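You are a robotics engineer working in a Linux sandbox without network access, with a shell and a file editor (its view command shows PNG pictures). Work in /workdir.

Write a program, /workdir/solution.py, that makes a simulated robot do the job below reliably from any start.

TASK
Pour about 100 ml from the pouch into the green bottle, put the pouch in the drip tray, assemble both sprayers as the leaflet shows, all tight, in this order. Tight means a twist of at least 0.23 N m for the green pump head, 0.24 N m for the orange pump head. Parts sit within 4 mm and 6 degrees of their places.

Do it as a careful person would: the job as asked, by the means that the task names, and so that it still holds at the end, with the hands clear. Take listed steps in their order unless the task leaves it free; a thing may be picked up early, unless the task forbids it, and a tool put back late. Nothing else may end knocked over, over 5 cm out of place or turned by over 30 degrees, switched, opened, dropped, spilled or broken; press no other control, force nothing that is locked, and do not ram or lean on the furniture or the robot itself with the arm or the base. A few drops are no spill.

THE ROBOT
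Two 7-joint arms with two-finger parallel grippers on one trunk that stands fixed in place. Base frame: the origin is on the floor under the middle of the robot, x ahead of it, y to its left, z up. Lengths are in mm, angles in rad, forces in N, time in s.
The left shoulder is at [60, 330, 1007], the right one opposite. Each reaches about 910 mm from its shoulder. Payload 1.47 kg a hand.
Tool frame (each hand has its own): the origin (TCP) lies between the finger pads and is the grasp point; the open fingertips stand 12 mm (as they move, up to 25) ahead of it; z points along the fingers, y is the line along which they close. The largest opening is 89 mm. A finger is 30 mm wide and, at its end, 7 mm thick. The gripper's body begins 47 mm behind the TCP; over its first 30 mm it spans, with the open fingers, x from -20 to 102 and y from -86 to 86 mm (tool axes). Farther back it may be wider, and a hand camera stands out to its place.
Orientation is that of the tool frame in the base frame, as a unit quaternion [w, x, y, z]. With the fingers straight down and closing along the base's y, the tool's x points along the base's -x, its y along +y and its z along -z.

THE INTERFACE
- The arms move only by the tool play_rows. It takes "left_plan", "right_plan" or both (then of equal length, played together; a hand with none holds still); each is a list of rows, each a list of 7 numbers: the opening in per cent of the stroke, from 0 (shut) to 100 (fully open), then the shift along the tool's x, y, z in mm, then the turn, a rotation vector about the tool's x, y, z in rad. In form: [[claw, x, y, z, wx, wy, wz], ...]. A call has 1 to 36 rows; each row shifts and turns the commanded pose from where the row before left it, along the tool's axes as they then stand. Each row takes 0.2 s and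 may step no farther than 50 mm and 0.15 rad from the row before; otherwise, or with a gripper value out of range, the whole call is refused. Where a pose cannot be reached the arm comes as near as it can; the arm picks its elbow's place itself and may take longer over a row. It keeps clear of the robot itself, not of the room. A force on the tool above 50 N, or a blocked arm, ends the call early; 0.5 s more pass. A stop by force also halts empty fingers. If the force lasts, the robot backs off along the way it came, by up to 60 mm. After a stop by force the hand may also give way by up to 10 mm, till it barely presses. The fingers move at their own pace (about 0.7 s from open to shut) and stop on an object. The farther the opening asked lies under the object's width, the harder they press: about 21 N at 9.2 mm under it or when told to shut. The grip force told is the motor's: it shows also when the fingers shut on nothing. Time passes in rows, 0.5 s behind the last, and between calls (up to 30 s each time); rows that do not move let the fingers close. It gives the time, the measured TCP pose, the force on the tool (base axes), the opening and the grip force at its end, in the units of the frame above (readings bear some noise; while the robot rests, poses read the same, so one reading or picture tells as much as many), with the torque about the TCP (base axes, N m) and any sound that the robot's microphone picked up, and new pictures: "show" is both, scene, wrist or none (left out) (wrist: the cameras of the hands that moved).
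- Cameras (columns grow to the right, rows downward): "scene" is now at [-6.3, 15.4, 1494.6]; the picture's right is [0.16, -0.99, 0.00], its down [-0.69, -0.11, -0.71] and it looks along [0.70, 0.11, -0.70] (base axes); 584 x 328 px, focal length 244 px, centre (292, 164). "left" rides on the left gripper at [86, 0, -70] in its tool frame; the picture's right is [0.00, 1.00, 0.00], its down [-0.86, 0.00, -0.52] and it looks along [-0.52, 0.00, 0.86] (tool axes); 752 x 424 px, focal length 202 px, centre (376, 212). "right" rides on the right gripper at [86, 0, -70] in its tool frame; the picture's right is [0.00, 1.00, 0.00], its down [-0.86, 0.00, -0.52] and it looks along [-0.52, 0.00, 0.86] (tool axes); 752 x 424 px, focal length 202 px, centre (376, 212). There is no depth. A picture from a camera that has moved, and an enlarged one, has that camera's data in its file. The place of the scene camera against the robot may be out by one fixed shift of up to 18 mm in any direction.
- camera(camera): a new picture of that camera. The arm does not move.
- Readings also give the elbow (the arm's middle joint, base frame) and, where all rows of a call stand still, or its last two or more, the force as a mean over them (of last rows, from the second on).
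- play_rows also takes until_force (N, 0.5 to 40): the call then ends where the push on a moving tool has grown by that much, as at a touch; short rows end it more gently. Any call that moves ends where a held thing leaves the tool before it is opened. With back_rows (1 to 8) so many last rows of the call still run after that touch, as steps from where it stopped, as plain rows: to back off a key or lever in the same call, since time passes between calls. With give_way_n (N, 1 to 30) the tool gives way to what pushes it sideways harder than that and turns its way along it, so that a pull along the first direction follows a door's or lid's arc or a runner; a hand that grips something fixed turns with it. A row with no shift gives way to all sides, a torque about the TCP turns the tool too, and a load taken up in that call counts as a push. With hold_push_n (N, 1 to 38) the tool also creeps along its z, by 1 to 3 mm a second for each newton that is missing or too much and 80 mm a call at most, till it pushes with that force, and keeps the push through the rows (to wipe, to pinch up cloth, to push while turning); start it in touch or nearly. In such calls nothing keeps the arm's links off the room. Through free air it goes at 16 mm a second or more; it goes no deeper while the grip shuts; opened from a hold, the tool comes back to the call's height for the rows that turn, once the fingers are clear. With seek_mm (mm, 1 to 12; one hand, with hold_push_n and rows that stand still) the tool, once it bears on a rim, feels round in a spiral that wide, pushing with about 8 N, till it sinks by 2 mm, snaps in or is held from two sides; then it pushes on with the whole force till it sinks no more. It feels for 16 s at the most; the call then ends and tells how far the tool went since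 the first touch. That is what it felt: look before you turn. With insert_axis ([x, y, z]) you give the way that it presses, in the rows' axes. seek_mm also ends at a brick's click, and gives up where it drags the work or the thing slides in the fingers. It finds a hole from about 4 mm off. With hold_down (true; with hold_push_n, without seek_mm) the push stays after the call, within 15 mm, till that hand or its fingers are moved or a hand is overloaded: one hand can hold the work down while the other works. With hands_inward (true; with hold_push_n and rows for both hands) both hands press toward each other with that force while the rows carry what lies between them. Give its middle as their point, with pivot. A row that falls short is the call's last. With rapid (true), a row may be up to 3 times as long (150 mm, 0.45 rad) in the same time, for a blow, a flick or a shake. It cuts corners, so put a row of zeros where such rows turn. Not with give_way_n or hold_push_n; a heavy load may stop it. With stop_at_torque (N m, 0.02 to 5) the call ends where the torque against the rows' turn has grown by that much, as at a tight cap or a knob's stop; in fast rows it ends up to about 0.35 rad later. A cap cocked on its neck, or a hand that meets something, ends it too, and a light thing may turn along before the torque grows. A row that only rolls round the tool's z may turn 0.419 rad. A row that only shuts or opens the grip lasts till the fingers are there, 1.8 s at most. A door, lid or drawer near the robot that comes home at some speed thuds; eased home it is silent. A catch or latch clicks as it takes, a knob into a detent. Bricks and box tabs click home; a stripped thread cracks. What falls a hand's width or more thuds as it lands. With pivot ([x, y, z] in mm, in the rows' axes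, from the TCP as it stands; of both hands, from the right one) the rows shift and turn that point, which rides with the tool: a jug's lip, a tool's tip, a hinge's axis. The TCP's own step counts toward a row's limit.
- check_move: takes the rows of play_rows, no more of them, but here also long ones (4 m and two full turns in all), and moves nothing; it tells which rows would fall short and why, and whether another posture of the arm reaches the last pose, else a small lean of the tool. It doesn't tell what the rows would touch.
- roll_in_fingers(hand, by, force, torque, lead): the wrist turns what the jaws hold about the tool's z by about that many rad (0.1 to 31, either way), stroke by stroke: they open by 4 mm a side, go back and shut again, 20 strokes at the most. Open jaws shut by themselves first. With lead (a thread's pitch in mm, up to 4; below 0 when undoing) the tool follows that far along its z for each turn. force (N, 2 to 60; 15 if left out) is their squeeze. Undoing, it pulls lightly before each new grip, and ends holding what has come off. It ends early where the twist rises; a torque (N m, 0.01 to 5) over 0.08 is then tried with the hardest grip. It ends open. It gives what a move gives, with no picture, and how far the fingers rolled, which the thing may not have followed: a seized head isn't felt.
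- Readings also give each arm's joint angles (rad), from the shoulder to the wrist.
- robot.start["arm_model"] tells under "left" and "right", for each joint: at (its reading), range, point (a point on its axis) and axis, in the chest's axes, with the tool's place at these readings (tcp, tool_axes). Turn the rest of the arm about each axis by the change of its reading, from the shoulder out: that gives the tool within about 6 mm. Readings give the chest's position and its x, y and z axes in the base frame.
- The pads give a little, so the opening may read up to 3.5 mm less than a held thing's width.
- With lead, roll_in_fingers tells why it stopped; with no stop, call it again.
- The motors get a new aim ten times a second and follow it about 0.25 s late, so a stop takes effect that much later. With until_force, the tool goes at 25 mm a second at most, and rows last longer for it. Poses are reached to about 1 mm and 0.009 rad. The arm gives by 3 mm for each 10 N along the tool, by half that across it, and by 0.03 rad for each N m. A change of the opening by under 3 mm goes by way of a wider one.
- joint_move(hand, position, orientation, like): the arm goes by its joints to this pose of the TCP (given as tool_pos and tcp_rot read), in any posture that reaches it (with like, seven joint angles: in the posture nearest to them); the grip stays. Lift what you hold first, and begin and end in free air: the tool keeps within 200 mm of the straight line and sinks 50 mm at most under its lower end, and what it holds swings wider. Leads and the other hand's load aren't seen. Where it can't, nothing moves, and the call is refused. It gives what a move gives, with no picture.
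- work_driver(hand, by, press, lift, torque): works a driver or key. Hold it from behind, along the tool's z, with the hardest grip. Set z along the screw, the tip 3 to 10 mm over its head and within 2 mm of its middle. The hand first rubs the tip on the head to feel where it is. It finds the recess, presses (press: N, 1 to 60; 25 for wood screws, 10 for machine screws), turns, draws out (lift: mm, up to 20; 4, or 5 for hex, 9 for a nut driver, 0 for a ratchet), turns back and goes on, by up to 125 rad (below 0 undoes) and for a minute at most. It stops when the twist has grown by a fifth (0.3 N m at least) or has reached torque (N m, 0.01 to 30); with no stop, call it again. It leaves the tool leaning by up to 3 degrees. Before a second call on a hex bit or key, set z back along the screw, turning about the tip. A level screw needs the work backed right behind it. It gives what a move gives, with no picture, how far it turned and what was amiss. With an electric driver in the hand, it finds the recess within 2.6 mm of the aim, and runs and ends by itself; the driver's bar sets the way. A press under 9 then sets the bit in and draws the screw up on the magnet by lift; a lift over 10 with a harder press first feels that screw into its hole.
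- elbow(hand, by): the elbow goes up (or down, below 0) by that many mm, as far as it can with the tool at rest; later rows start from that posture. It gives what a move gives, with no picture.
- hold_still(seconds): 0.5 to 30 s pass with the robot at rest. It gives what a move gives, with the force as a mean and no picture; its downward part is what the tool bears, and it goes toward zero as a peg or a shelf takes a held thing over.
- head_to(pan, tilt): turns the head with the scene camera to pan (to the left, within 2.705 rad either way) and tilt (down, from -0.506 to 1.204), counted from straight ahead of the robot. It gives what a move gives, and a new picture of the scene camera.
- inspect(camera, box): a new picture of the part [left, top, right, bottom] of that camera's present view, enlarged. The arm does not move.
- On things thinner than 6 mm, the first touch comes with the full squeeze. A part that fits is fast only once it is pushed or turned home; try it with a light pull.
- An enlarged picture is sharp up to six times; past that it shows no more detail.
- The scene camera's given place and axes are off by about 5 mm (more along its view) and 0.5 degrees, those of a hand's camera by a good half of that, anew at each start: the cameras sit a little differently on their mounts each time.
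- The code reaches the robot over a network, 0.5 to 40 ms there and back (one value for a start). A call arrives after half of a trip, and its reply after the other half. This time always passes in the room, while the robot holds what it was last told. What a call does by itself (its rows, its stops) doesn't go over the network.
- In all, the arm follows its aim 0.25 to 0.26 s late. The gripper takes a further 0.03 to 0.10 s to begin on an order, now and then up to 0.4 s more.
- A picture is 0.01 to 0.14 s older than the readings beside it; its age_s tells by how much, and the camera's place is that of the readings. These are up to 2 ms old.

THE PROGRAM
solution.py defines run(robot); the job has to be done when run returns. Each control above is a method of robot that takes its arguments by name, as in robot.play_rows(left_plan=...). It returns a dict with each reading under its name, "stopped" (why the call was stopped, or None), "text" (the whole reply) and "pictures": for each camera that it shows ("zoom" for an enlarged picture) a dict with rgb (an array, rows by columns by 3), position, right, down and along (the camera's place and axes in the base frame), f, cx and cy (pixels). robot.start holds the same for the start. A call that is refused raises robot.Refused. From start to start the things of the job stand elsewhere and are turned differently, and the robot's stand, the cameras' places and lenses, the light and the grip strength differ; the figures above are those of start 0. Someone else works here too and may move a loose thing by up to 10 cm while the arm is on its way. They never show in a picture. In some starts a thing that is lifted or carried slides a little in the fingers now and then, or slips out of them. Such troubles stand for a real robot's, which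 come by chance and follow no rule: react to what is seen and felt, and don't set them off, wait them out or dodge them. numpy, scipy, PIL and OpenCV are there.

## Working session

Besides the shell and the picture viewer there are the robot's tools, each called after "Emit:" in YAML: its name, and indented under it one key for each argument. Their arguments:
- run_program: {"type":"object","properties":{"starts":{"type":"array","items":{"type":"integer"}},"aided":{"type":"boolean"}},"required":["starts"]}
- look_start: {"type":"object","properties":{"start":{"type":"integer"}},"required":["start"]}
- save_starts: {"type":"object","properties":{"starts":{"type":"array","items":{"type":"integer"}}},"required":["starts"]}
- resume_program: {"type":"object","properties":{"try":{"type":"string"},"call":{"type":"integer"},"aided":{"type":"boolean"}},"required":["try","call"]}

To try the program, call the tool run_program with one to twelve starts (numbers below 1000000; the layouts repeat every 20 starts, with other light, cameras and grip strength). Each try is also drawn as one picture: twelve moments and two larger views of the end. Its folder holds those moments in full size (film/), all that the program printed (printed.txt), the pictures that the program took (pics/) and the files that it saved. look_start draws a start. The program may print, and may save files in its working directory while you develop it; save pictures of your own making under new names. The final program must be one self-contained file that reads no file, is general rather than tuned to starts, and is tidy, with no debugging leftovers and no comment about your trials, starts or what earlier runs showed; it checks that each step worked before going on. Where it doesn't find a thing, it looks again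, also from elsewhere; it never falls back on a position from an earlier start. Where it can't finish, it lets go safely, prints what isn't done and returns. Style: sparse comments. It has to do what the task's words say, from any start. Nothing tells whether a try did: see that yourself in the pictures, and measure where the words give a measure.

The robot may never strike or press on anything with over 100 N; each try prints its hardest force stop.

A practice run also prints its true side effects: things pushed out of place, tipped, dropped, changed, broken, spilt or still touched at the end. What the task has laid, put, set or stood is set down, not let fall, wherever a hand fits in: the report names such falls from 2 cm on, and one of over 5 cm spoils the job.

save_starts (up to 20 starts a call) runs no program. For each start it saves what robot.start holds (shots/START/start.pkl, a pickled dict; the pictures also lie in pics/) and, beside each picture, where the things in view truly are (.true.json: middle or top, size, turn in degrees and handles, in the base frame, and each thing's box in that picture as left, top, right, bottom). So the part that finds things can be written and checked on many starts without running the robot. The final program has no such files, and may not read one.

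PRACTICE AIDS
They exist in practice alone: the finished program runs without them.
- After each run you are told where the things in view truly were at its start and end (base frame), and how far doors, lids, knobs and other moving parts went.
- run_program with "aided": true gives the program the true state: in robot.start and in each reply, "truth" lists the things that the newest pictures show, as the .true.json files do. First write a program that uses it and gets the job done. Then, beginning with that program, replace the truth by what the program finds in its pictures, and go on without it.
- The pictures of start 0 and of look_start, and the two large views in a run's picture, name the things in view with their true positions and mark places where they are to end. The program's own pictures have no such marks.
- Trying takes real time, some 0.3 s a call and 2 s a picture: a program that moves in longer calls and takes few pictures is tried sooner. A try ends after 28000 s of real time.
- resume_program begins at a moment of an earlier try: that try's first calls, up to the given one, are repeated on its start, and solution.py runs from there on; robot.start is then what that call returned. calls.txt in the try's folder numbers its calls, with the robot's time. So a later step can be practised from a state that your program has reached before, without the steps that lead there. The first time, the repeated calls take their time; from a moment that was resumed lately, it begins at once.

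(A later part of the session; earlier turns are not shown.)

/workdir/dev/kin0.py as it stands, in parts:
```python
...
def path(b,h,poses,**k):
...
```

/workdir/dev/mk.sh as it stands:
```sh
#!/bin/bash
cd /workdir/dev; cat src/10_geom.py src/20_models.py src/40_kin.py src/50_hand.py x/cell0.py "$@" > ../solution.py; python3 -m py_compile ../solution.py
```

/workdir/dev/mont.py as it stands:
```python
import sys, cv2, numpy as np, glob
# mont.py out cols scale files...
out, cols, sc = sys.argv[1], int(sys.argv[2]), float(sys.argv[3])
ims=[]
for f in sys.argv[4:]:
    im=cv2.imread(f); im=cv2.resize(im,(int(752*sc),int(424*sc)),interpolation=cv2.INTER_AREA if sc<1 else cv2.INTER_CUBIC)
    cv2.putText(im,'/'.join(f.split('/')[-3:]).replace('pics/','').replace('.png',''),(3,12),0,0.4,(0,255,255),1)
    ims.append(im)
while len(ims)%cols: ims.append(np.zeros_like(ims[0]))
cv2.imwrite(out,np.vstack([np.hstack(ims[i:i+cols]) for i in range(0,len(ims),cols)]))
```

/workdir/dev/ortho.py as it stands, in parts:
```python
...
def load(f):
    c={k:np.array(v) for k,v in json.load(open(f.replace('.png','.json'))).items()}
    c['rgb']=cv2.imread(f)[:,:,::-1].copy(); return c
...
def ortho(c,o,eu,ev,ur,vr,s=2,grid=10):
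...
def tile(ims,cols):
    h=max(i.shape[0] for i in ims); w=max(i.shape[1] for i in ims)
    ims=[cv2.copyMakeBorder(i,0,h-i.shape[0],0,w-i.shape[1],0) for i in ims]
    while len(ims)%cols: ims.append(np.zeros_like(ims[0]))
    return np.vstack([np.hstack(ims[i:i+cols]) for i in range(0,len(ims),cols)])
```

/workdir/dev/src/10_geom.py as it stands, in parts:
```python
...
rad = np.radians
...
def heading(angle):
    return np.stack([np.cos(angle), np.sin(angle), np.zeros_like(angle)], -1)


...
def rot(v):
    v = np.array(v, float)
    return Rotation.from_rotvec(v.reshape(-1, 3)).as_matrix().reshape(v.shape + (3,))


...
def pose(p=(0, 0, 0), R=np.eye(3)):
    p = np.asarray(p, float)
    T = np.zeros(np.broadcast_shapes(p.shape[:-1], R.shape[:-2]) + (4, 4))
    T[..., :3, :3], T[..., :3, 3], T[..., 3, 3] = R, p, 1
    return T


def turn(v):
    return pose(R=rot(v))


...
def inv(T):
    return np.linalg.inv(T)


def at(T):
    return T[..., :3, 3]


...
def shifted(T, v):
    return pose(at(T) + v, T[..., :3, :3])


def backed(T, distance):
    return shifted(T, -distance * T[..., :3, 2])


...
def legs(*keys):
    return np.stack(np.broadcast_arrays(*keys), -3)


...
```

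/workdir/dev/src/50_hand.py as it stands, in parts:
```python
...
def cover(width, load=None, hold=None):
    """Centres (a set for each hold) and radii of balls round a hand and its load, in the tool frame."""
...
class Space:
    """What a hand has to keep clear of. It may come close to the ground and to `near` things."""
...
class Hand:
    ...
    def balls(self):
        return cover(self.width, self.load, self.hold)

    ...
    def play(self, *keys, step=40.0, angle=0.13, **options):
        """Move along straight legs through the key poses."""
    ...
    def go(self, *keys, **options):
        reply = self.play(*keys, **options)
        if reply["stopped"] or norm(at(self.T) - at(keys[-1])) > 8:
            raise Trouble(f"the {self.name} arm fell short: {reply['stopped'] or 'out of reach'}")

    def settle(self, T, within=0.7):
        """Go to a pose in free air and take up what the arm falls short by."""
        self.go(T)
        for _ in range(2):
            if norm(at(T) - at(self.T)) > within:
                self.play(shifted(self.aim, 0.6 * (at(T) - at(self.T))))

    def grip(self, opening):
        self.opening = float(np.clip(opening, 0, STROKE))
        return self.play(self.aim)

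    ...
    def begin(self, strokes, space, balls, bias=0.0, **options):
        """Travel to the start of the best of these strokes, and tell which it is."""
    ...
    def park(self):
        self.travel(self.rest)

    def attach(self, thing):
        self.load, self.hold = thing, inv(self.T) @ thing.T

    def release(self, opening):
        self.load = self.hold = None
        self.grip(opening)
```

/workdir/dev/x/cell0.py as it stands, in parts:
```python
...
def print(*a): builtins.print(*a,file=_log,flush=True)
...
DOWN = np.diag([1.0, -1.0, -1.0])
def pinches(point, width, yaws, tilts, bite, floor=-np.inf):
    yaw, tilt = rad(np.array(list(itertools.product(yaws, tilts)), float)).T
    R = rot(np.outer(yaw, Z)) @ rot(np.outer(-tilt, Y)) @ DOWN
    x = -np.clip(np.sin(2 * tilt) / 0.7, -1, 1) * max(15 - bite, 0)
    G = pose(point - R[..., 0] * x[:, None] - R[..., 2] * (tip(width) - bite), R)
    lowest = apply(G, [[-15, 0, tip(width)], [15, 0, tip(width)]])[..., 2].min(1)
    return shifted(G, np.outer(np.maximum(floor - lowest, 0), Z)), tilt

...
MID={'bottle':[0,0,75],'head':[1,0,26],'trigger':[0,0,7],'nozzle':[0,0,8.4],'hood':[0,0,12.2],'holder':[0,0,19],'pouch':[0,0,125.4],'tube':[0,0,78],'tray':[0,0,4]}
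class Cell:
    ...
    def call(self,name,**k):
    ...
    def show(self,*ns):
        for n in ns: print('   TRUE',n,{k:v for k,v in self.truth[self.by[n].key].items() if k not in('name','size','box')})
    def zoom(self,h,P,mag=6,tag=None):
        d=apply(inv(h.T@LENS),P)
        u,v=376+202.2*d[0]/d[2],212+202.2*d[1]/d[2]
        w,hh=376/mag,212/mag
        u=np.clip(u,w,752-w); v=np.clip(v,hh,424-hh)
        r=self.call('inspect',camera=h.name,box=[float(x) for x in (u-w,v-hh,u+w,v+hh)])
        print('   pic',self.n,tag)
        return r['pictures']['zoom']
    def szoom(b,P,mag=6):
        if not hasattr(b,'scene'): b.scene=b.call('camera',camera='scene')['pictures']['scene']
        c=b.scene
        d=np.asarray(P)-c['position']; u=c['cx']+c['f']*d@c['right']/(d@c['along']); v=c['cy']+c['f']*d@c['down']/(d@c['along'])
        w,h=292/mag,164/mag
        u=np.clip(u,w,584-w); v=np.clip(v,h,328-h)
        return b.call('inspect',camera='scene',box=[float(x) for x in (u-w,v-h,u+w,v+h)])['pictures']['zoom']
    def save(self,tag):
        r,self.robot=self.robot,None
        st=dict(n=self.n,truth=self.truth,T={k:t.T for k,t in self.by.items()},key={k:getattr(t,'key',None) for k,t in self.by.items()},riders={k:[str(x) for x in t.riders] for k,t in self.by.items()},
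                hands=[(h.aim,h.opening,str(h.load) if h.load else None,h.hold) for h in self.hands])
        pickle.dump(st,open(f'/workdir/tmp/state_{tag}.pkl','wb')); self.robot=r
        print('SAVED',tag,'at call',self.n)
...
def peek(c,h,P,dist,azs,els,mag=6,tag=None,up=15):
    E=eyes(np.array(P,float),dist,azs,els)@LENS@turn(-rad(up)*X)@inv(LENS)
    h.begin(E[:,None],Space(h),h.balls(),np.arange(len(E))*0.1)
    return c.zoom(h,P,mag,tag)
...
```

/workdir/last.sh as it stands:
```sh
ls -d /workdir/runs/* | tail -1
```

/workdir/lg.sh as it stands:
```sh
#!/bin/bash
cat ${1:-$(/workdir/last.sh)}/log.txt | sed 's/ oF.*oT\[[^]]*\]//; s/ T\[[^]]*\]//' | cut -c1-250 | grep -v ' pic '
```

```bash
cd /workdir; ./lg.sh | grep -E '==|heard|skip|SAVED|TRUE|in hand|^ \[|seek|felt' | cut -c1-240 | tail -80;  ./lg.sh | grep -oE ' w[0-9.]+' | uniq | tr '\n' ' '
```

```text
== first [-2.28  8.73  2.09]
#201 t=276.1 play_ l p[648.4   2.  946.1] F[-0.12  3.68 -0.79] w19.0 the left tool went since the first touch: [2.1, -3.6, 0.0] | heard: snap | stopped in row 2 (left hand): it sank and bears again, or is held from two sides; the commanded 
== seek [ 1.72 -4.47  1.29] 
   TRUE orange head {'centre': [657.0, -47.0, 918.0], 'yaw': 100.0, 'tilt': 1, 'foot_top_z': [892.0, 944.0]}
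   TRUE orange trigger {'centre': [652.0, -17.0, 915.0], 'yaw': 70.0, 'tilt': 89, 'foot_top_z': [883.0, 946.0]}
   TRUE orange nozzle {'centre': [641.0, 37.0, 936.0], 'yaw': 13.0, 'tilt': 90, 'foot_top_z': [924.0, 948.0]}
== noz [641.09  35.79 936.24]
SAVED prenoz at call 227
== off [0. 0. 3.] start [-0.05 -0.01  3.13] end [0.29 0.05 2.33] left 2.5 F [-0.4  2.  -2.5]
== off [0. 0. 2.] start [-0.28 -0.05  1.73] end [0.6  0.1  1.63] left 1.9 F [-2.   3.7  0.2]
== off [0. 0. 1.] start [-0.1  -0.02  1.43] end [0.58 0.1  1.53] left 1.8 F [-1.2  2.2  1. ]
== off [-0. -0. -3.] start [-0.25 -0.04 -3.27] end [ 1.01  0.17 -2.87] left 4.4 F [0.2 0.9 0.6]
== off [-0. -0. -2.] start [ 0.29  0.05 -1.47] end [ 1.17  0.2  -1.27] left 3.0 F [-0.2  1.1 -0.2]
== off [-0. -0. -1.] start [ 0.34  0.06 -1.07] end [ 0.61  0.1  -0.07] left 1.4 F [-0.2  2.   1.2]
== off [-1.97 -0.33 -0.01] start [-1.76 -0.3   0.03] end [-1.7  -0.29  0.03] left 1.9 F [-0.8  2.1  1.5]
== off [-0.99 -0.17 -0.  ] start [-1.37 -0.23  0.03] end [-0.6  -0.1   1.03] left 1.3 F [1.  1.1 0.9]
== off [1.97 0.33 0.01] start [ 2.2   0.37 -0.17] end [2.8  0.48 0.63] left 1.4 F [-0.8  0.9  0.4]
== off [0.99 0.17 0.  ] start [0.43 0.07 0.13] end [1.33 0.22 0.73] left 1.5 F [-0.7  0.8  2. ]
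== press left 1.5 F 1.5 [0.25 0.04 0.23]
== press left 1.2 F 3.0 [0.3  0.05 0.33]
== press left 1.1 F 3.4 [0.4  0.07 0.33]
== press left 0.6 F 2.8 [0.7  0.12 0.53]
== press left -0.2 F 4.7 [0.77 0.13 0.43]
== press left -1.0 F 4.5 [1.14 0.19 0.73]
== press left -2.0 F 6.4 [1.07 0.18 0.93]
== press left -2.0 F 6.3 [1.07 0.18 0.83]
== press left -2.7 F 6.6 [1.26 0.21 0.83]
== press left -2.7 F 7.7 [1.24 0.21 0.83]
#291 t=376.5 play_ l p[645.8  13.7 937.4] F[-0.3  6.5  1. ] w17.6 heard: snap
== press left -5.4 F 6.5 [1.2  0.2  0.83]
== press left -6.1 F 7.0 [1.28 0.22 0.83]
   TRUE orange head {'centre': [657.0, -49.0, 918.0], 'yaw': 100.0, 'tilt': 1, 'foot_top_z': [892.0, 945.0]}
   TRUE orange nozzle {'centre': [650.0, -8.0, 937.0], 'yaw': 4.0, 'tilt': 94, 'foot_top_z': [924.0, 949.0]}
   TRUE orange head {'centre': [656.0, -48.0, 918.0], 'yaw': 100.0, 'tilt': 1, 'foot_top_z': [892.0, 944.0]}
   TRUE orange nozzle {'centre': [649.0, -7.0, 936.0], 'yaw': 3.0, 'tilt': 94, 'foot_top_z': [924.0, 949.0]}
SAVED prehood at call 313
== off [-0.5   2.96 -0.  ] start [-0.85  3.09  0.  ] end [-0.45  2.89  0.  ] left 20.5 F [0.4 0.  0.4]
== off [-0.33  1.97 -0.  ] start [-0.75  1.79  0.  ] end [0.25 1.89 0.  ] left 20.3 F [ 0.1 -0.8  0.6]
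== off [-0.17  0.99 -0.  ] start [0.15 1.19 0.  ] end [0.05 1.19 0.  ] left 1.2 F [-0.2 -0.2  1.5]
== off [ 0.5  -2.96  0.  ] start [-0.05 -2.91  0.  ] end [ 0.05 -3.11  0.  ] left 0.9 F [ 0.4 -0.4 -0.4]
== off [ 0.33 -1.97  0.  ] start [ 0.35 -1.91  0.  ] end [ 0.25 -1.41  0.  ] left 0.7 F [ 0.5 -0.3  2.3]
== off [-2.96 -0.5  -0.01] start [-2.65 -0.61  0.  ] end [-2.55 -0.01  0.  ] left 1.6 F [ 1.2 -0.6  0.7]
== off [-1.97 -0.33 -0.01] start [-2.55  0.39  0.  ] end [-2.55  0.99  0.  ] left 1.4 F [-0.3  0.4  1.7]
#351 t=449.6 play_ r p[660.1 -56.2 962.9] F[0.1 0.2 0.7] w23.0 heard: snap | stopped in row 13 (right hand): the force on the tool changed by as much as was asked; the commanded pose now lies on the row's line, as far along as the tool got
== off [2.96 0.5  0.01] start [2.55 0.79 0.  ] end [2.75 0.09 0.  ] left 1.1 F [0.1 0.2 0.7]
== press left 3.9 F 2.3 [-0.55  1.29  0.  ]
== press left 3.9 F 3.7 [-0.55  0.99  0.  ]
== press left 3.8 F 4.3 [-0.55  1.39  0.  ]
== press left 3.8 F 5.1 [-0.45  1.29  0.  ]
== press left 3.7 F 7.5 [-0.35  1.89  0.  ]
== press left 3.7 F 9.2 [-0.15  1.69  0.  ]
== press left 3.7 F 9.3 [-0.05  1.69  0.  ]
== press left 3.6 F 9.7 [-0.15  2.39  0.  ]
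== press left 3.6 F 11.3 [0.15 2.39 0.  ]
== press left 3.6 F 12.2 [-0.15  2.49  0.  ]
== press left 3.5 F 13.2 [-0.15  2.49  0.  ]
== press left 3.5 F 14.4 [-0.15  2.79  0.  ]
   TRUE orange head {'centre': [654.0, -43.0, 918.0], 'yaw': 98.0, 'tilt': 0, 'foot_top_z': [892.0, 944.0]}
   TRUE orange hood {'centre': [656.0, -52.0, 937.0], 'yaw': 98.0, 'tilt': 0, 'foot_top_z': [925.0, 949.0]}
 w19.0  w31.8  w30.1  w34.6  w17.1  w30.1  w15.8  w17.1  w17.6  w32.2  w29.7  w38.6  w23.0  w36.6  w32.2 
```

```bash
cd /workdir; cat dev/e8.py | cut -c1-220; ls runs/011_start1/pics/*zoom.png | wc -l;  ls runs/012_start1/pics/*zoom.png | wc -l; ls runs/008_start1/pics/*zoom.png | wc -l; grep -l -i pouch dev/e*.py
```

```text
def run(robot):
    b = Bot(robot); data=[]
    go(b,'left',[420,420,1150],ori(-75,100))
    go(b,'right',[560,-200,1050],ori(20,60))
    for p,R in (([560,-200,1050],ori(15,90)),([560,-200,1000],ori(15,0)),([560,-100,1080],ori(100,90)),([520,-350,1080],ori(-70,90))):
        go(b,'right',p,R)
        a=b.zoom('left',b.K['right'].fk(b.last['right_joint angles'])[2][4]-[50,0,0],2)
        c=b.call('head_to',pan=-.55,tilt=.7)['pictures']['scene']
        data.append((a,c,b.last['right_joint angles']))
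    pickle.dump((robot.start,data),open('d.pkl','wb'))
4
0
0
dev/e1.py
dev/e4.py
dev/e6.pyls: cannot access 'runs/012_start1/pics/*zoom.png': No such file or directory
ls: cannot access 'runs/008_start1/pics/*zoom.png': No such file or directory
```

```bash
cd /workdir/dev; cat > /tmp/m.py <<'E'
import sys; sys.path.insert(0,'/workdir/dev')
from ortho import *
pic,own,T,oT,hold=pickle.load(open('/workdir/tmp/views_all.pkl','rb'))[0]
x,y,z=T[:3,:3].T
a=ortho(pic,T[:3,3],x,z,(-50,60),(-15,65),7,5)
import glob
fs=sorted(glob.glob('/workdir/runs/033_start1/pics/*zoom.png'))[-9:-1]
ims=[cv2.resize(cv2.imread(f),(496,280),interpolation=cv2.INTER_AREA) for f in [fs[0],fs[3],fs[5],fs[6]]]
cv2.imwrite('/workdir/tmp/a.png',np.hstack([a,tile(ims,2)]))
E
python3 /tmp/m.py
```

```text
(no output)
```

View /workdir/tmp/a.png

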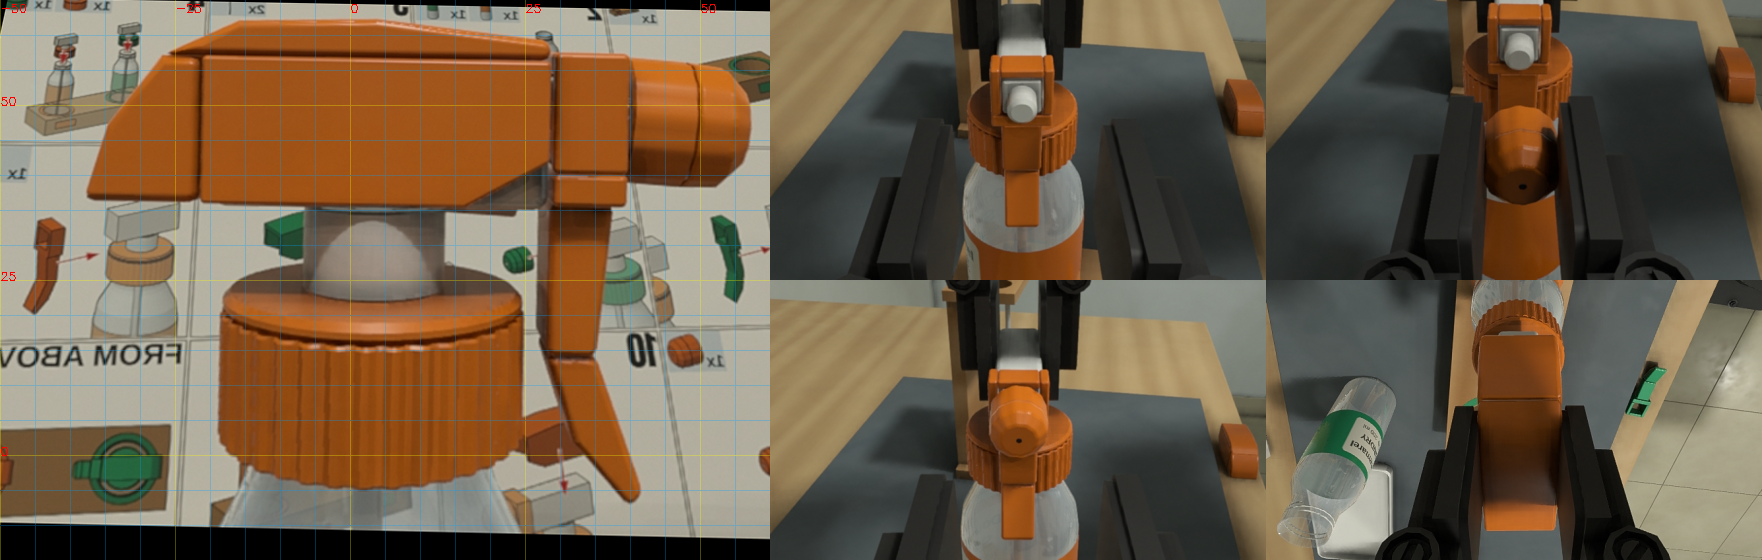

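```bash
cd /workdir; for d in runs/00[3-9]* runs/010*; do echo $d $(ls $d/pics/*zoom.png 2>/dev/null| wc -l); done; cat dev/e4.py | cut -c1-200 | head -40; python3 dev/mont.py tmp/a.png 3 0.7 $(ls runs/003_start0/pics/*zoom.png | tail -3 | head -2) $(ls runs/006_start1/pics/*zoom.png | awk 'NR%2==1' | tail -7)
```

```text
runs/003_start0 14
runs/004_start1 0
runs/005_start1 8
runs/006_start1 12
runs/007_start18 2
runs/007_start6 2
runs/007_start9 2
runs/008_start1 0
runs/009_start9 14
runs/010_start19 3
def run(robot):
    b = Bot(robot); h='left'
    print(time.time())
    b.scene=robot.start['pictures']['scene']
    P=b.T('pouch'); d=hd(b.yaw('pouch'))
    b.move(h,[430,P[1],950],rot([0,-.3,0])@DOWN)
    b.zoom(h,P,1.6)
    R=frame(d,Z)
    b.move(h,[480,P[1]+200,1000],rot([0,-.3,0])@DOWN)
    b.szoom(P,4)
    G=P-30*d; G[2]=845
    b.jmove(h,G-140*d+80*Z,R)
    b.zoom(h,P,1.2)
    b.move(h,G-100*d,R)
    b.move(h,G,R,step=15)
    for g in (60,50,40,30,20,0):
        b.setgrip(h,g)
    b.szoom(P,4); b.show('pouch')
    b.move(h,G+40*Z,R,step=10)
    b.weigh(10)
    b.szoom(P+40*Z,4); b.show('pouch')
    b.call('camera',camera=h)
    b.move(h,G,R,step=10)
    b.setgrip(h,100)
    b.move(h,G-100*d,R)
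    h='right'
    H=b.T('bottle holder'); a=hd(b.yaw('bottle holder'))
    if a[1]>0: a=-a
    # end wall
    G=H+a*111; G[2]=787+6
    R=frame(-Z+.45*np.cross(Z,a),-np.cross(Z,a))
    b.move(h,[450,-150,1000],R,g=45)
    b.move(h,G+200*Z-[100,0,0],R)
    b.move(h,G+60*Z,R)
    b.move(h,G,R,step=10,until_force=8)
    b.setgrip(h,0)
    b.move(h,G+[-20,0,0],R,step=5)
    b.move(h,G+[-20,0,30],R,step=5)
    b.weigh(3)
    b.szoom(H,4); b.show('bottle holder')
```

View /workdir/tmp/a.png

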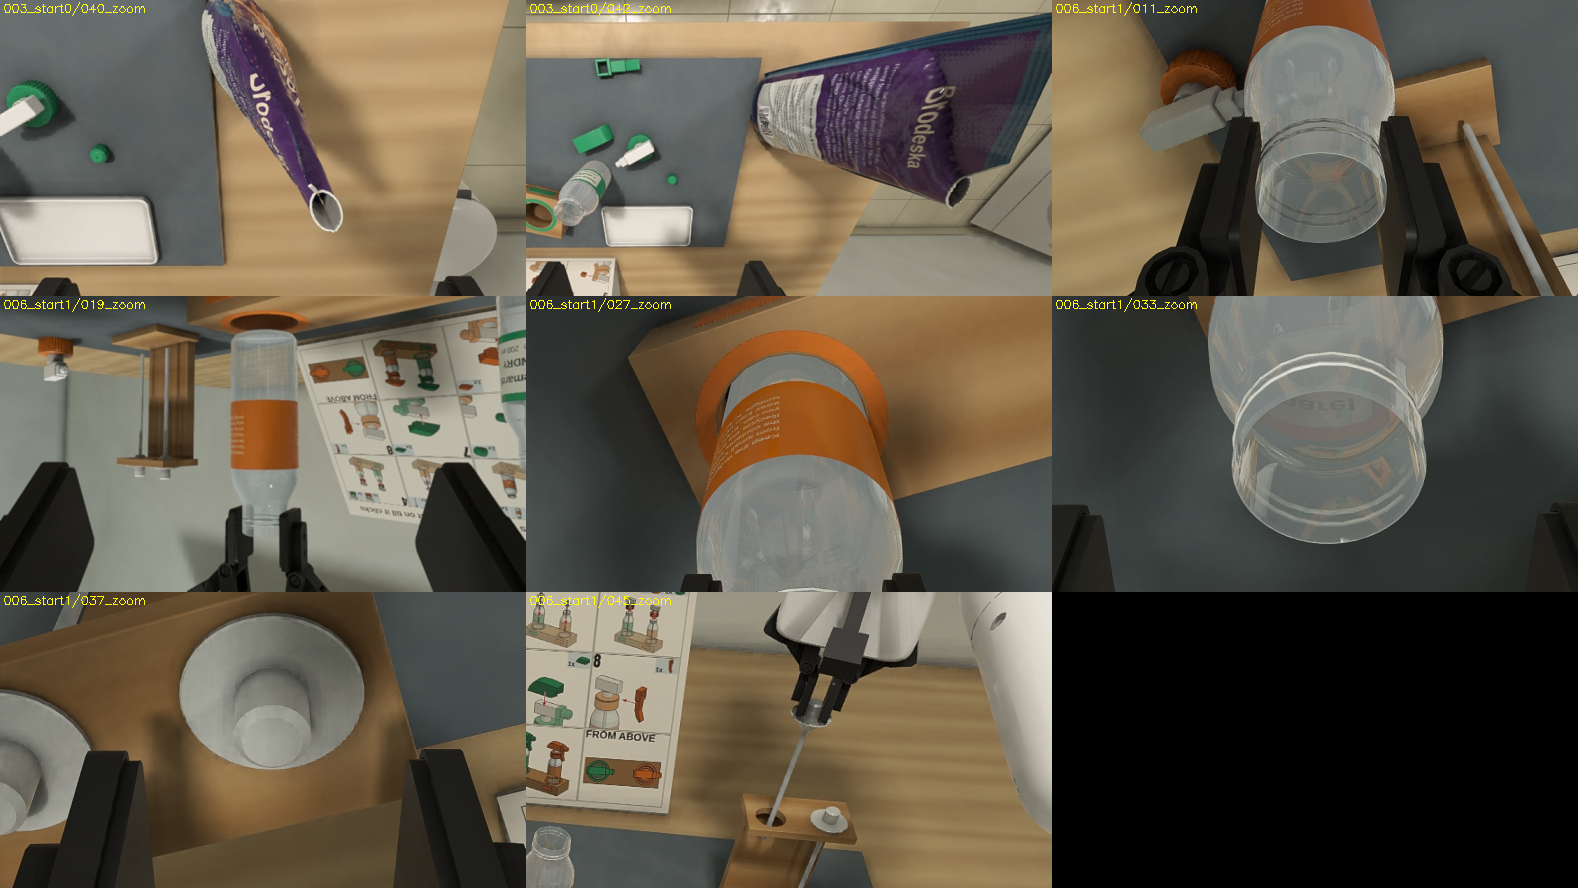

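```bash
cd /workdir; cat dev/e6.py | cut -c1-200 | head -50; python3 dev/mont.py tmp/a.png 4 0.55 $(ls runs/009_start9/pics/*zoom.png | sed '5d;7d')
```

```text
def run(robot):
    b = Bot(robot); h='left'
    b.scene=robot.start['pictures']['scene']
    P=b.T('pouch'); yaw=np.degrees(b.yaw('pouch')); d=hd(D(yaw)); B=b.T('green bottle'); B[2]=899
    R=ori(yaw,85)
    G=P-30*d; G[2]=840
    go(b,h,[450,550,1100],ori(-60,60))
    go(b,h,G-75*d+80*Z,R)
    go(b,'right',[560,120,900],ori(40,85))
    b.move(h,G-75*d,R)
    b.move(h,G,R,step=15)
    for g in (70,60,50,40,30):
        b.setgrip(h,g)
    b.zoom('right',P,1.5); b.show('pouch')
    b.move(h,G+40*Z,R,step=10)
    b.weigh(10)
    b.zoom('right',P,1.5); b.show('pouch')
    b.call('camera',camera=h)
    lip=R.T@(np.array([P[0],P[1],979])+63*d-G)
    def at(tl,up,back=0):
        R1=ori(-80,85-tl); return B+up*Z-back*hd(D(-80))-R1@lip,R1
    path(b,h,[at(0,130,50)]); 
    path(b,h,[at(t,130-t*2.5,50-t*1.4) for t in range(3,31,3)])
    last=30
    for tl in (40,50,55,60,65,70,75,80,85,90,95):
        path(b,h,[at(t,6+12/np.tan(D(min(t,80))),6) for t in range(last+1,tl+1)]); last=tl
        b.zoom('right',B-20*Z,2.2); b.show('pouch')
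        r=b.weigh(2)
        if tl==40: w0=r['left_mean force'][2]
        if r['left_mean force'][2]-w0>.7: break
    path(b,h,[at(t,6+12/np.tan(D(min(t,80))),6) for t in range(last,39,-5)])
    b.weigh(10)
    b.zoom('right',B-70*Z,2); b.show('pouch','green bottle')
```

View /workdir/tmp/a.png

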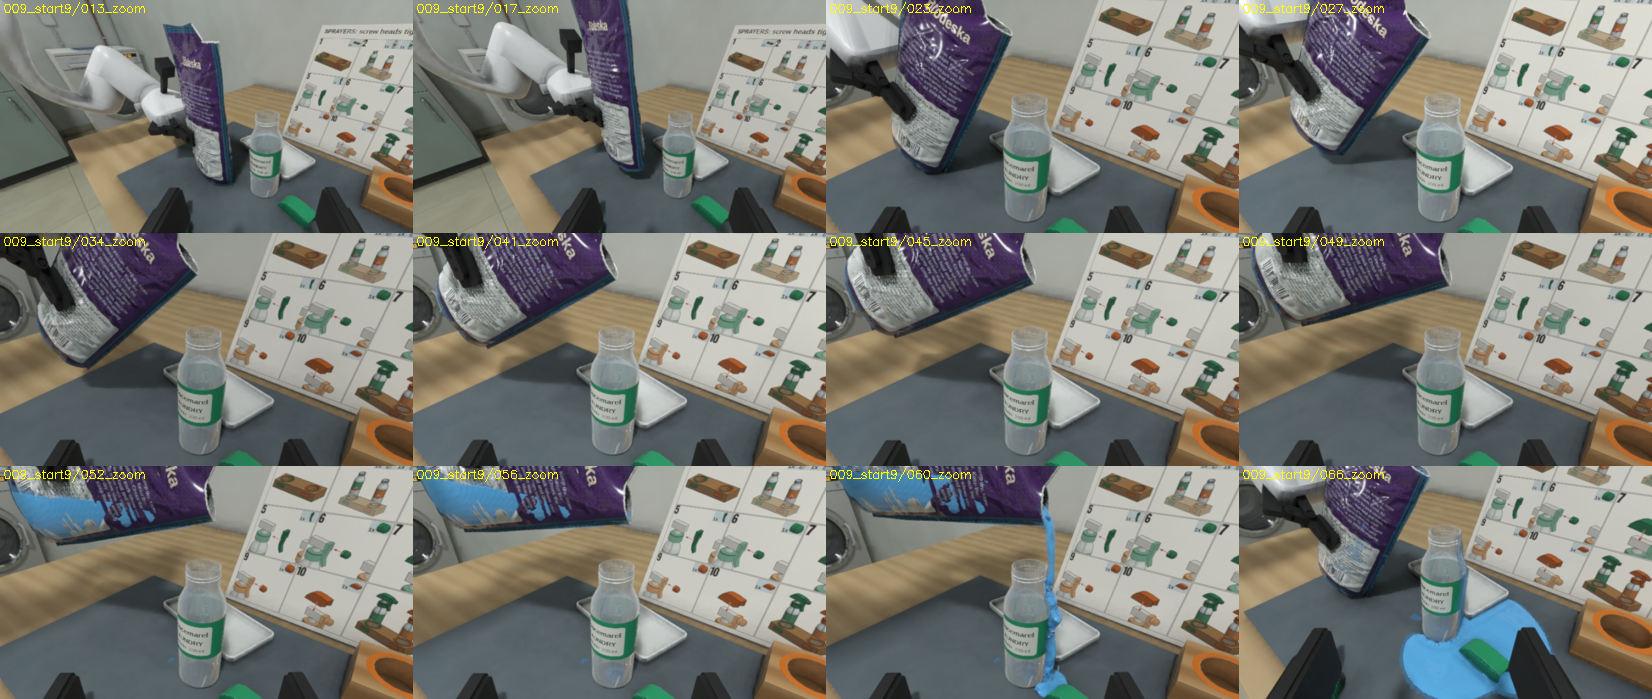

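```bash
cd /workdir; cat > /tmp/l.py <<'E'
import json,glob,pickle,numpy as np
def truth(s):
    d={}
    for f in sorted(glob.glob(f'/workdir/shots/{s}/**/*.true.json',recursive=True)):
        j=json.load(open(f)); j=j if isinstance(j,list) else j.get('things',j)
        for t in j:
            k=t['name']
            if k=='dip tube': k+=str(t['centre'][1])
            d[k]=t
    return d
if __name__=='__main__':
  for s in range(20):
    d=truth(s); o=[]
    for k in ('pouch','spray drip','green bottle','orange bottle','bottle holder'):
        t=d.get(k)
        o.append('%-19s'%('-' if not t else '%d,%d y%d%s'%(*t.get('centre',t.get('top'))[:2],t['yaw'],' t%d'%t['tilt'] if t.get('tilt') else '')))
    print('%2d'%s,*o)
  print(truth(0)['spray drip'],truth(1)['pouch'],truth(5)['pouch']['size'],truth(12)['pouch']['size'])
E
python3 /tmp/l.py; cp /tmp/l.py dev/tr.py
```

```text
 0 588,520 y25 t9      800,300 y-90        690,210 y-90        706,-376 y-141      735,27 y-106       
 1 698,378 y85         800,300 y-90        775,120 y-78        607,-307 y68        653,31 y-89        
 2 612,417 y-6 t11     807,203 y-91        703,161 y-116       796,-157 y15        681,-47 y82        
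 3 700,364 y-82        815,302 y-91        575,358 y174        669,-166 y125       702,33 y-91        
 4 644,400 y172        800,300 y-90        621,167 y-172       667,-401 y-58       748,32 y-173       
 5 661,313 y74         800,200 y-90        659,-16 y-79        535,5 y148          783,-70 y78        
 6 697,390 y-91        789,215 y89         533,216 y-116       731,-436 y-24       689,-23 y-90       
 7 628,612 y-14 t11    800,400 y-90        689,222 y-96        750,-278 y41        735,113 y-9        
 8 675,318 y-79        800,200 y-90        730,-3 y82          794,-283 y70        685,-158 y-1       
 9 661,316 y-93        -                   694,208 y-90        656,-367 y-25       814,-60 y94        
10 568,97 y-174        800,250 y-90        788,14 y-4          653,-550 y-180 t90  690,-20 y-90       
11 625,321 y176        800,200 y-90        570,152 y50         590,-438 y146       731,-52 y-90       
12 670,308 y92         770,309 y97         797,99 y-148        519,54 y-158        654,2 y100         
13 568,281 y160        769,197 y43         551,-113 y-17       549,-493 y67        767,-84 y71        
14 685,340 y90         800,300 y-90        636,141 y5          644,-389 y14        799,31 y-91        
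15 730,452 y88         850,300 y-90        697,182 y94         672,-330 y-52       718,75 y-9         
16 685,340 y90         800,300 y-90        576,310 y-94        788,39 y8           690,30 y-90        
17 685,240 y90         800,200 y-90        576,22 y-20         739,-282 y88        746,-123 y31       
18 689,353 y-100       802,198 y92         679,223 y87         784,8 y160          690,30 y-90        
19 682,233 y-62        -                   799,1 y-5           546,3 y-154         690,30 y-90        
{'name': 'spray drip', 'top': [800.0, 300.0, 753.0], 'size': [174.0, 89.0], 'yaw': -90.0} {'name': 'pouch', 'centre': [698.0, 378.0, 874.0], 'size': [126.0, 56.0, 251.0], 'yaw': 85.0, 'tilt': 0, 'foot_top_z': [749.0, 1000.0], 'box': [205, 119, 241, 176]} [126.0, 56.0, 251.0] [126.0, 56.0, 251.0]
```

```bash
cd /workdir; tail -12 runs/005_start1/printed.txt | cut -c1-260; echo; cat dev/e7.py | head -24 | cut -c1-200; tail -14 runs/010_start19/printed.txt | cut -c1-240
```

```text
t=51.0 grip right 100 F [0.2, 0.2, 0.6] T [0.02, 0.04, -0.03] w 88.6 gf 0.0 stop None ["right joints allow a turn about the tool's z of: [6.109, -1.571]"]
t=52.2 grip right 70 F [-0.3, -0.3, 0.1] T [-0.03, -0.03, 0.01] w 62.0 gf 0.1 stop None ["right joints allow a turn about the tool's z of: [6.109, -1.571]"]
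t=53.2 grip right 45 F [0.6, 0.0, 0.4] T [0.01, -0.02, 0.01] w 40.2 gf 0.0 stop None ["right joints allow a turn about the tool's z of: [6.109, -1.571]"]
t=54.1 grip right 25 F [0.3, 0.5, -0.9] T [0.0, -0.01, 0.02] w 22.2 gf 0.0 stop None ["right joints allow a turn about the tool's z of: [6.109, -1.571]"]
t=55.3 grip right 0 F [-0.4, -0.5, 0.6] T [-0.02, -0.04, -0.01] w 0.0 gf 22.6 stop None ["right joints allow a turn about the tool's z of: [6.109, -1.571]"]
t=56.7 grip right 100 F [-0.1, -0.3, 0.0] T [-0.01, 0.0, 0.03] w 89.2 gf 0.1 stop None ["right joints allow a turn about the tool's z of: [6.109, -1.571]"]
t=58.9 jmove right to [ 566.69    9.63 1120.  ] err [ 0.41  0.17 -0.3 ] [ 0.15 -0.18 -0.06] q [0.946, 0.227, -0.777, 1.993, 1.868, 1.412, -1.574] []
[0.02 0.01 0.2 ] [ 0. -0.  0.]
[ 0.16  0.02 -0.02] [ 0.  0. -0.]
{'stopped': None, 'text': 'every row is in reach', 'every row is in reach': '', 'pictures': {}} 0.18045401573181152
{'stopped': None, 'text': 'right hand would fall short: row 1, 2 (row 1: the arm is stretched; short by 111.0 mm and 0.0 rad; no clear posture reaches the last pose from here)', 'right hand would fall short': 'row 1, 2 (row 1: the arm is stretched; short by 11
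{'stopped': None, 'text': 'every row is in reach', 'every row is in reach': '', 'pictures': {}} 0.12411117553710938

def run(robot):
    b = Bot(robot); h='right'
    b.scene=robot.start['pictures']['scene']
    B=b.T('orange bottle'); H=b.T('bottle holder')
    R=ori(90,20)
    G=corner([H[0],H[1],757],R,84)
    go(b,h,[500,-150,1100],R)
    b.move(h,G+[-80,-100,230],R)
    b.move(h,G+[-10,-30,120],R)
    b.fine(h,G-R[:,2]*50,R)
    b.move(h,G,R,step=5,until_force=6)
    b.setgrip(h,0)
    b.move(h,G+[-10,0,0],R,step=1); b.weigh(1)
    b.move(h,G+[-10,0,20],R,step=5); b.weigh(3)
    b.move(h,G+[-65,-30,20],R,step=10)
    b.move(h,G+[-65,-30,0],R,step=5)
    b.setgrip(h,100)
    b.move(h,G+[-65,-60,200],R)
    R=ori(30,10)
    G=corner([B[0],B[1],881],R,34)
    b.move(h,G+70*Z,R,g=65); b.fine(h,G,R); b.setgrip(h,0)
    b.move(h,G+50*Z,R,step=20)
    H=np.array([625,-75,757.])
    G=corner(H+132*Z,R,34)
```

```bash
cd /workdir/dev; cat > x/p12.py <<'E'
def holder_test(c):
    L,R=c.hands; hold=c.by['holder']
    G,t=pinches(np.array([109,0,20.]),22,(90,270),(25,35,45),10)
    W=hold.T@G; R.grip(40)
    i=R.begin(legs(shifted(W,50*Z),W),Space(R,skip=[hold]),R.balls(),t); print('== tilt',np.degrees(t[i]))
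    R.settle(shifted(W[i],45*Z)); R.play(shifted(R.aim,-45*Z),until_force=5,step=5); R.grip(0); c.zoom(R,at(R.T),2); c.show('holder')
    R.go(shifted(R.aim,-50*X),step=8); c.zoom(R,at(hold.T),1.5); c.show('holder')
    R.go(shifted(R.aim,20*Z),step=8); c.zoom(R,at(hold.T),1.5); c.show('holder')
    R.go(shifted(R.aim,40*Z),step=8); c.zoom(R,at(hold.T),1.5); c.show('holder')
    c.call('hold_still',seconds=5); c.zoom(R,at(hold.T),1.5); c.show('holder')
    R.go(shifted(R.aim,-30*X),step=30); c.zoom(R,at(hold.T),1.5); c.show('holder')
    R.go(shifted(R.aim,-60*Z),step=8); R.grip(40); R.go(shifted(R.aim,50*Z)); c.zoom(R,at(hold.T),1.5); c.show('holder')
LIP=np.array([63,0,230.])
def tipping(mouth,az,deg):
    t=rad(np.array(deg,float)); R=rot(az*Z)@rot(np.outer(t,Y))
    up=np.maximum(10+24/np.tan(np.clip(t,.25,1.57)),230*np.cos(t)-150+30)
    return pose(mouth+np.outer(up,Z)-np.outer(5+35*np.cos(np.minimum(t*1.3,1.57))**2,heading(az)),R)@pose(-LIP)
def run(robot):
    c=Cell(robot); L,R=c.hands; by=c.by
    L.park(); R.park(); c.call('camera',camera='scene')
    if at(by['holder'].T)[0]>790: return holder_test(c)
    p,bot,tray=by['pouch'],by['green bottle'],by['tray']
    G=(pose([-30,0,91])@turn(-rad(85)*Y)@pose(R=DOWN)); W=p.T@G
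    out=[]
    for az,el,d in ((0,10,300),(0,50,300),(-70,45,300),(80,45,300),(0,85,330)):
        try: pic=peek(c,L,at(p.T)+125*Z,d,(az,az+10,az-10),(el,el+10,el-10),2,up=0); out.append((pic,pic,p.T,None,np.eye(4)))
        except Trouble: print('skip',az,el)
    pickle.dump(out,open('/workdir/tmp/views_pouch.pkl','wb'))
    L.grip(88); L.begin(legs(backed(W,70),W,shifted(W,50*Z))[None],Space(L,skip=[p]),L.balls())
    L.go(W,step=15); L.grip(60); L.grip(50); L.grip(0); L.attach(p); L.go(shifted(W,60*Z),step=10)
    mouth=at(bot.T)+150*Z
    azs=rad(np.arange(-90,91,15.))
    S=np.array([tipping(mouth,a,range(0,100,15))@inv(L.hold) for a in azs])
    i=L.begin(S,Space(L,near=[bot]),L.balls()); az=azs[i]; print('== az',np.degrees(az))
    def tip_to(a,b,st): L.go(*(tipping(mouth,az,np.linspace(a,b,int(abs(b-a)/st)+1)[1:])@inv(L.hold)))
    tip_to(0,66,3)
    d=np.degrees(az)
    peek(c,R,mouth-60*Z,220,[d+s*k for k in (90,75,105,60) for s in (1,-1)],(0,10,20),2,up=0); c.show('pouch'); print('== model',at(p.T@pose(MID['pouch'])))
    L.go(L.aim); c.save('tip66')
    last=66
    for a in (72,76,78,79,80,81,82,83,84,85,86):
        tip_to(last,a,1); last=a
        c.zoom(R,mouth-60*Z,2); c.call('hold_still',seconds=4); c.zoom(R,mouth-60*Z,2); c.call('hold_still',seconds=10); print('==',a,L.force,c.truth['pouch'])
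        if a==72: w0=L.force[2]
        if L.force[2]-w0>.9: break
    tip_to(last,60,3); c.zoom(R,mouth-60*Z,2);  c.call('hold_still',seconds=20); print('== end',L.force)
    tip_to(60,0,4); R.park()
    W=tray.T@turn(np.outer(rad(np.array([0,15,-15,30,-30,180,165,195,150,210])),Z)); W[:,2,3]=753; W=W@inv(L.hold)
    S=legs(shifted(W,40*Z),W,backed(W,70))
    i=L.begin(S,Space(L,near=[tray]),cover(88),np.array([0,1,1,2,2]*2)); print('== tray',i)
    L.go(shifted(W[i],10*Z),step=10); L.play(shifted(W[i],-5*Z),until_force=2.5,step=2); print('== down',at(p.T)); L.release(88); L.go(S[i,2],step=15); L.park(); c.szoom(at(p.T)+60*Z,5); c.show('pouch')
E
./mk.sh x/p12.py
```

```text
(no output)
```

Emit:
run_program:
  starts: [14,18]
  aided: true

```text
start 14: the program ran to its end; ended at 31 s after 23 calls; force stops 0; side effects: none; picture: runs/034_start14/film.png
truly, at the start (base frame, mm): pouch middle [685.0, 340.0, 874.0], turned 90.0 degrees; green bottle middle [636.0, 141.0, 824.0], turned 5.0 degrees; spray drip top [800.0, 300.0, 753.0], turned -90.0 degrees; bottle holder middle [799.0, 31.0, 768.0], turned -91.0 degrees; dip tube middle [710.0, -244.0, 848.0], turned -90.0 degrees; orange bottle middle [644.0, -389.0, 824.0], turned 14.0 degrees; dip tube middle [710.0, -296.0, 848.0], turned -90.0 degrees; green pump head middle [528.0, 284.0, 775.0], turned 156.0 degrees; green trigger lever middle [595.0, 43.0, 756.0], turned -150.0 degrees; green nozzle middle [624.0, 403.0, 757.0], turned -65.0 degrees; green sprayer hood middle [550.0, 203.0, 761.0], turned -28.0 degrees; orange pump head middle [619.0, -314.0, 775.0], turned 163.0 degrees; orange trigger lever middle [513.0, 72.0, 753.0], turned 122.0 degrees; orange nozzle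 middle [547.0, -302.0, 757.0], turned 15.0 degrees; orange sprayer hood middle [621.0, -232.0, 761.0], turned 127.0 degrees
truly, at the end (base frame, mm): pouch middle [685.0, 340.0, 874.0], turned 90.0 degrees; green bottle middle [636.0, 141.0, 824.0], turned 5.0 degrees; spray drip top [800.0, 300.0, 753.0], turned -90.0 degrees; bottle holder middle [719.0, 33.0, 768.0], turned -91.0 degrees; dip tube middle [710.0, -244.0, 848.0], turned -90.0 degrees; orange bottle middle [644.0, -389.0, 824.0], turned 14.0 degrees; dip tube middle [710.0, -296.0, 848.0], turned -90.0 degrees; green pump head middle [528.0, 284.0, 775.0], turned 155.0 degrees; green trigger lever middle [595.0, 43.0, 756.0], turned -150.0 degrees; green nozzle middle [624.0, 403.0, 757.0], turned -65.0 degrees; green sprayer hood middle [550.0, 203.0, 761.0], turned -28.0 degrees; orange pump head middle [619.0, -314.0, 775.0], turned 163.0 degrees; orange trigger lever middle [513.0, 72.0, 753.0], turned 122.0 degrees; orange nozzle middle [547.0, -302.0, 757.0], turned 15.0 degrees; orange sprayer hood middle [621.0, -232.0, 761.0], turned 127.0 degrees; sprayer board middle [690.0, 30.0, 744.0], turned -90.0 degrees

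start 18: the program crashed; ended at 38 s after 20 calls; force stops 0; side effects: none; picture: runs/034_start18/film.png
truly, at the start (base frame, mm): pouch middle [689.0, 353.0, 874.0], turned -100.0 degrees; green bottle middle [679.0, 223.0, 824.0], turned 87.0 degrees; spray drip top [802.0, 198.0, 753.0], turned 92.0 degrees; bottle holder middle [690.0, 30.0, 768.0], turned -90.0 degrees; dip tube middle [710.0, -244.0, 848.0], turned -90.0 degrees; orange bottle middle [784.0, 8.0, 824.0], turned 160.0 degrees; dip tube middle [710.0, -296.0, 848.0], turned -90.0 degrees; green pump head middle [586.0, 130.0, 775.0], turned -52.0 degrees; green trigger lever middle [504.0, 148.0, 750.0], turned 117.0 degrees; green nozzle middle [488.0, 45.0, 748.0], turned -63.0 degrees; green sprayer hood middle [595.0, 244.0, 761.0], turned -59.0 degrees; orange pump head middle [619.0, -166.0, 775.0], turned 154.0 degrees; orange trigger lever middle [731.0, -141.0, 756.0], turned -74.0 degrees; orange nozzle middle [485.0, -93.0, 748.0], turned 105.0 degrees; orange sprayer hood middle [740.0, -388.0, 761.0], turned 133.0 degrees
truly, at the end (base frame, mm): pouch middle [689.0, 353.0, 874.0], turned -100.0 degrees; green bottle middle [679.0, 223.0, 824.0], turned 87.0 degrees; spray drip top [802.0, 198.0, 753.0], turned 92.0 degrees; bottle holder middle [690.0, 30.0, 768.0], turned -90.0 degrees; dip tube middle [710.0, -244.0, 848.0], turned -90.0 degrees; orange bottle middle [784.0, 8.0, 824.0], turned 160.0 degrees; dip tube middle [710.0, -296.0, 848.0], turned -90.0 degrees; green pump head middle [586.0, 130.0, 775.0], turned -52.0 degrees; green trigger lever middle [504.0, 148.0, 750.0], turned 117.0 degrees; green nozzle middle [488.0, 45.0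, 748.0], turned -63.0 degrees; green sprayer hood middle [595.0, 244.0, 761.0], turned -59.0 degrees; orange pump head middle [619.0, -166.0, 775.0], turned 154.0 degrees; orange trigger lever middle [731.0, -141.0, 756.0], turned -74.0 degrees; orange nozzle middle [485.0, -93.0, 748.0], turned 105.0 degrees; orange sprayer hood middle [740.0, -388.0, 761.0], turned 133.0 degrees; drip tray middle [802.0, 198.0, 755.0], turned 92.0 degrees
Traceback (most recent call last):
  File "solution.py", line 834, in run
    L.grip(88); L.begin(legs(backed(W,70),W,shifted(W,50*Z))[None],Space(L,skip=[p]),L.balls())
                ~~~~~~~^^^^^^^^^^^^^^^^^^^^^^^^^^^^^^^^^^^^^^^^^^^^^^^^^^^^^^^^^^^^^^^^^^^^^^^^
  File "solution.py", line 594, in begin
    raise Trouble(f"the {self.name} arm has no room or reach")
<run_path>.Trouble: the left arm has no room or reach
```

```bash
cd /workdir; for d in runs/034*; do ./lg.sh $d| grep -E '==|heard|skip|SAVED|TRUE' | sed "s/'name.*'centre'//; s/'size[^]]*\]//; s/'box.*//" | cut -c1-200 | tail -40;  ./lg.sh $d| grep -oE ' w[0-9.]+' | uniq | tr '\n' ' '; done
```

```text
== tilt 25.0
   TRUE holder {'centre': [799.0, 33.0, 768.0], 'yaw': -91.0, 'tilt': 0, 'foot_top_z': [749.0, 787.0]}
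   TRUE holder {'centre': [751.0, 34.0, 768.0], 'yaw': -92.0, 'tilt': 0, 'foot_top_z': [749.0, 787.0]}
   TRUE holder {'centre': [749.0, 32.0, 787.0], 'yaw': -91.0, 'tilt': 1, 'foot_top_z': [765.0, 808.0]}
   TRUE holder {'centre': [750.0, 34.0, 825.0], 'yaw': -91.0, 'tilt': 1, 'foot_top_z': [804.0, 846.0]}
   TRUE holder {'centre': [749.0, 34.0, 825.0], 'yaw': -91.0, 'tilt': 1, 'foot_top_z': [804.0, 846.0]}
   TRUE holder {'centre': [719.0, 33.0, 825.0], 'yaw': -91.0, 'tilt': 1, 'foot_top_z': [804.0, 846.0]}
   TRUE holder {'centre': [719.0, 33.0, 768.0], 'yaw': -91.0, 'tilt': 0, 'foot_top_z': [749.0, 787.0]}
 w88.8  w88.9  w40.2  w18.0  w39.6  w88.9  w88.8  w88.9 
```

```bash
cd /workdir/dev; cat > /tmp/m.py <<'E'
import sys; sys.path.insert(0,'/workdir/dev')
from ortho import *
V=pickle.load(open('/workdir/tmp/views_pouch.pkl','rb'))
pic,own,T,oT,hold=V[0]
x,y,z=T[:3,:3].T
print([np.round(np.linalg.inv(T)@[*v[0]['position'],1]) for v in V])
a=ortho(pic,T[:3,3],x,z,(-80,80),(-10,270),3,10)
ims=[cv2.resize(v[0]['rgb'][:,176:576,::-1],(396,420),interpolation=cv2.INTER_AREA) for v in V[1:5]]
cv2.imwrite('/workdir/tmp/a.png',np.hstack([a,tile(ims,2)]))
E
python3 /tmp/m.py
```

```text
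[array([  51., -290.,  178.,    1.]), array([  27., -147.,  385.,    1.]), array([-183., -105.,  338.,    1.]), array([213.,   1., 338.,   1.]), array([  4., -28., 454.,   1.])]
```

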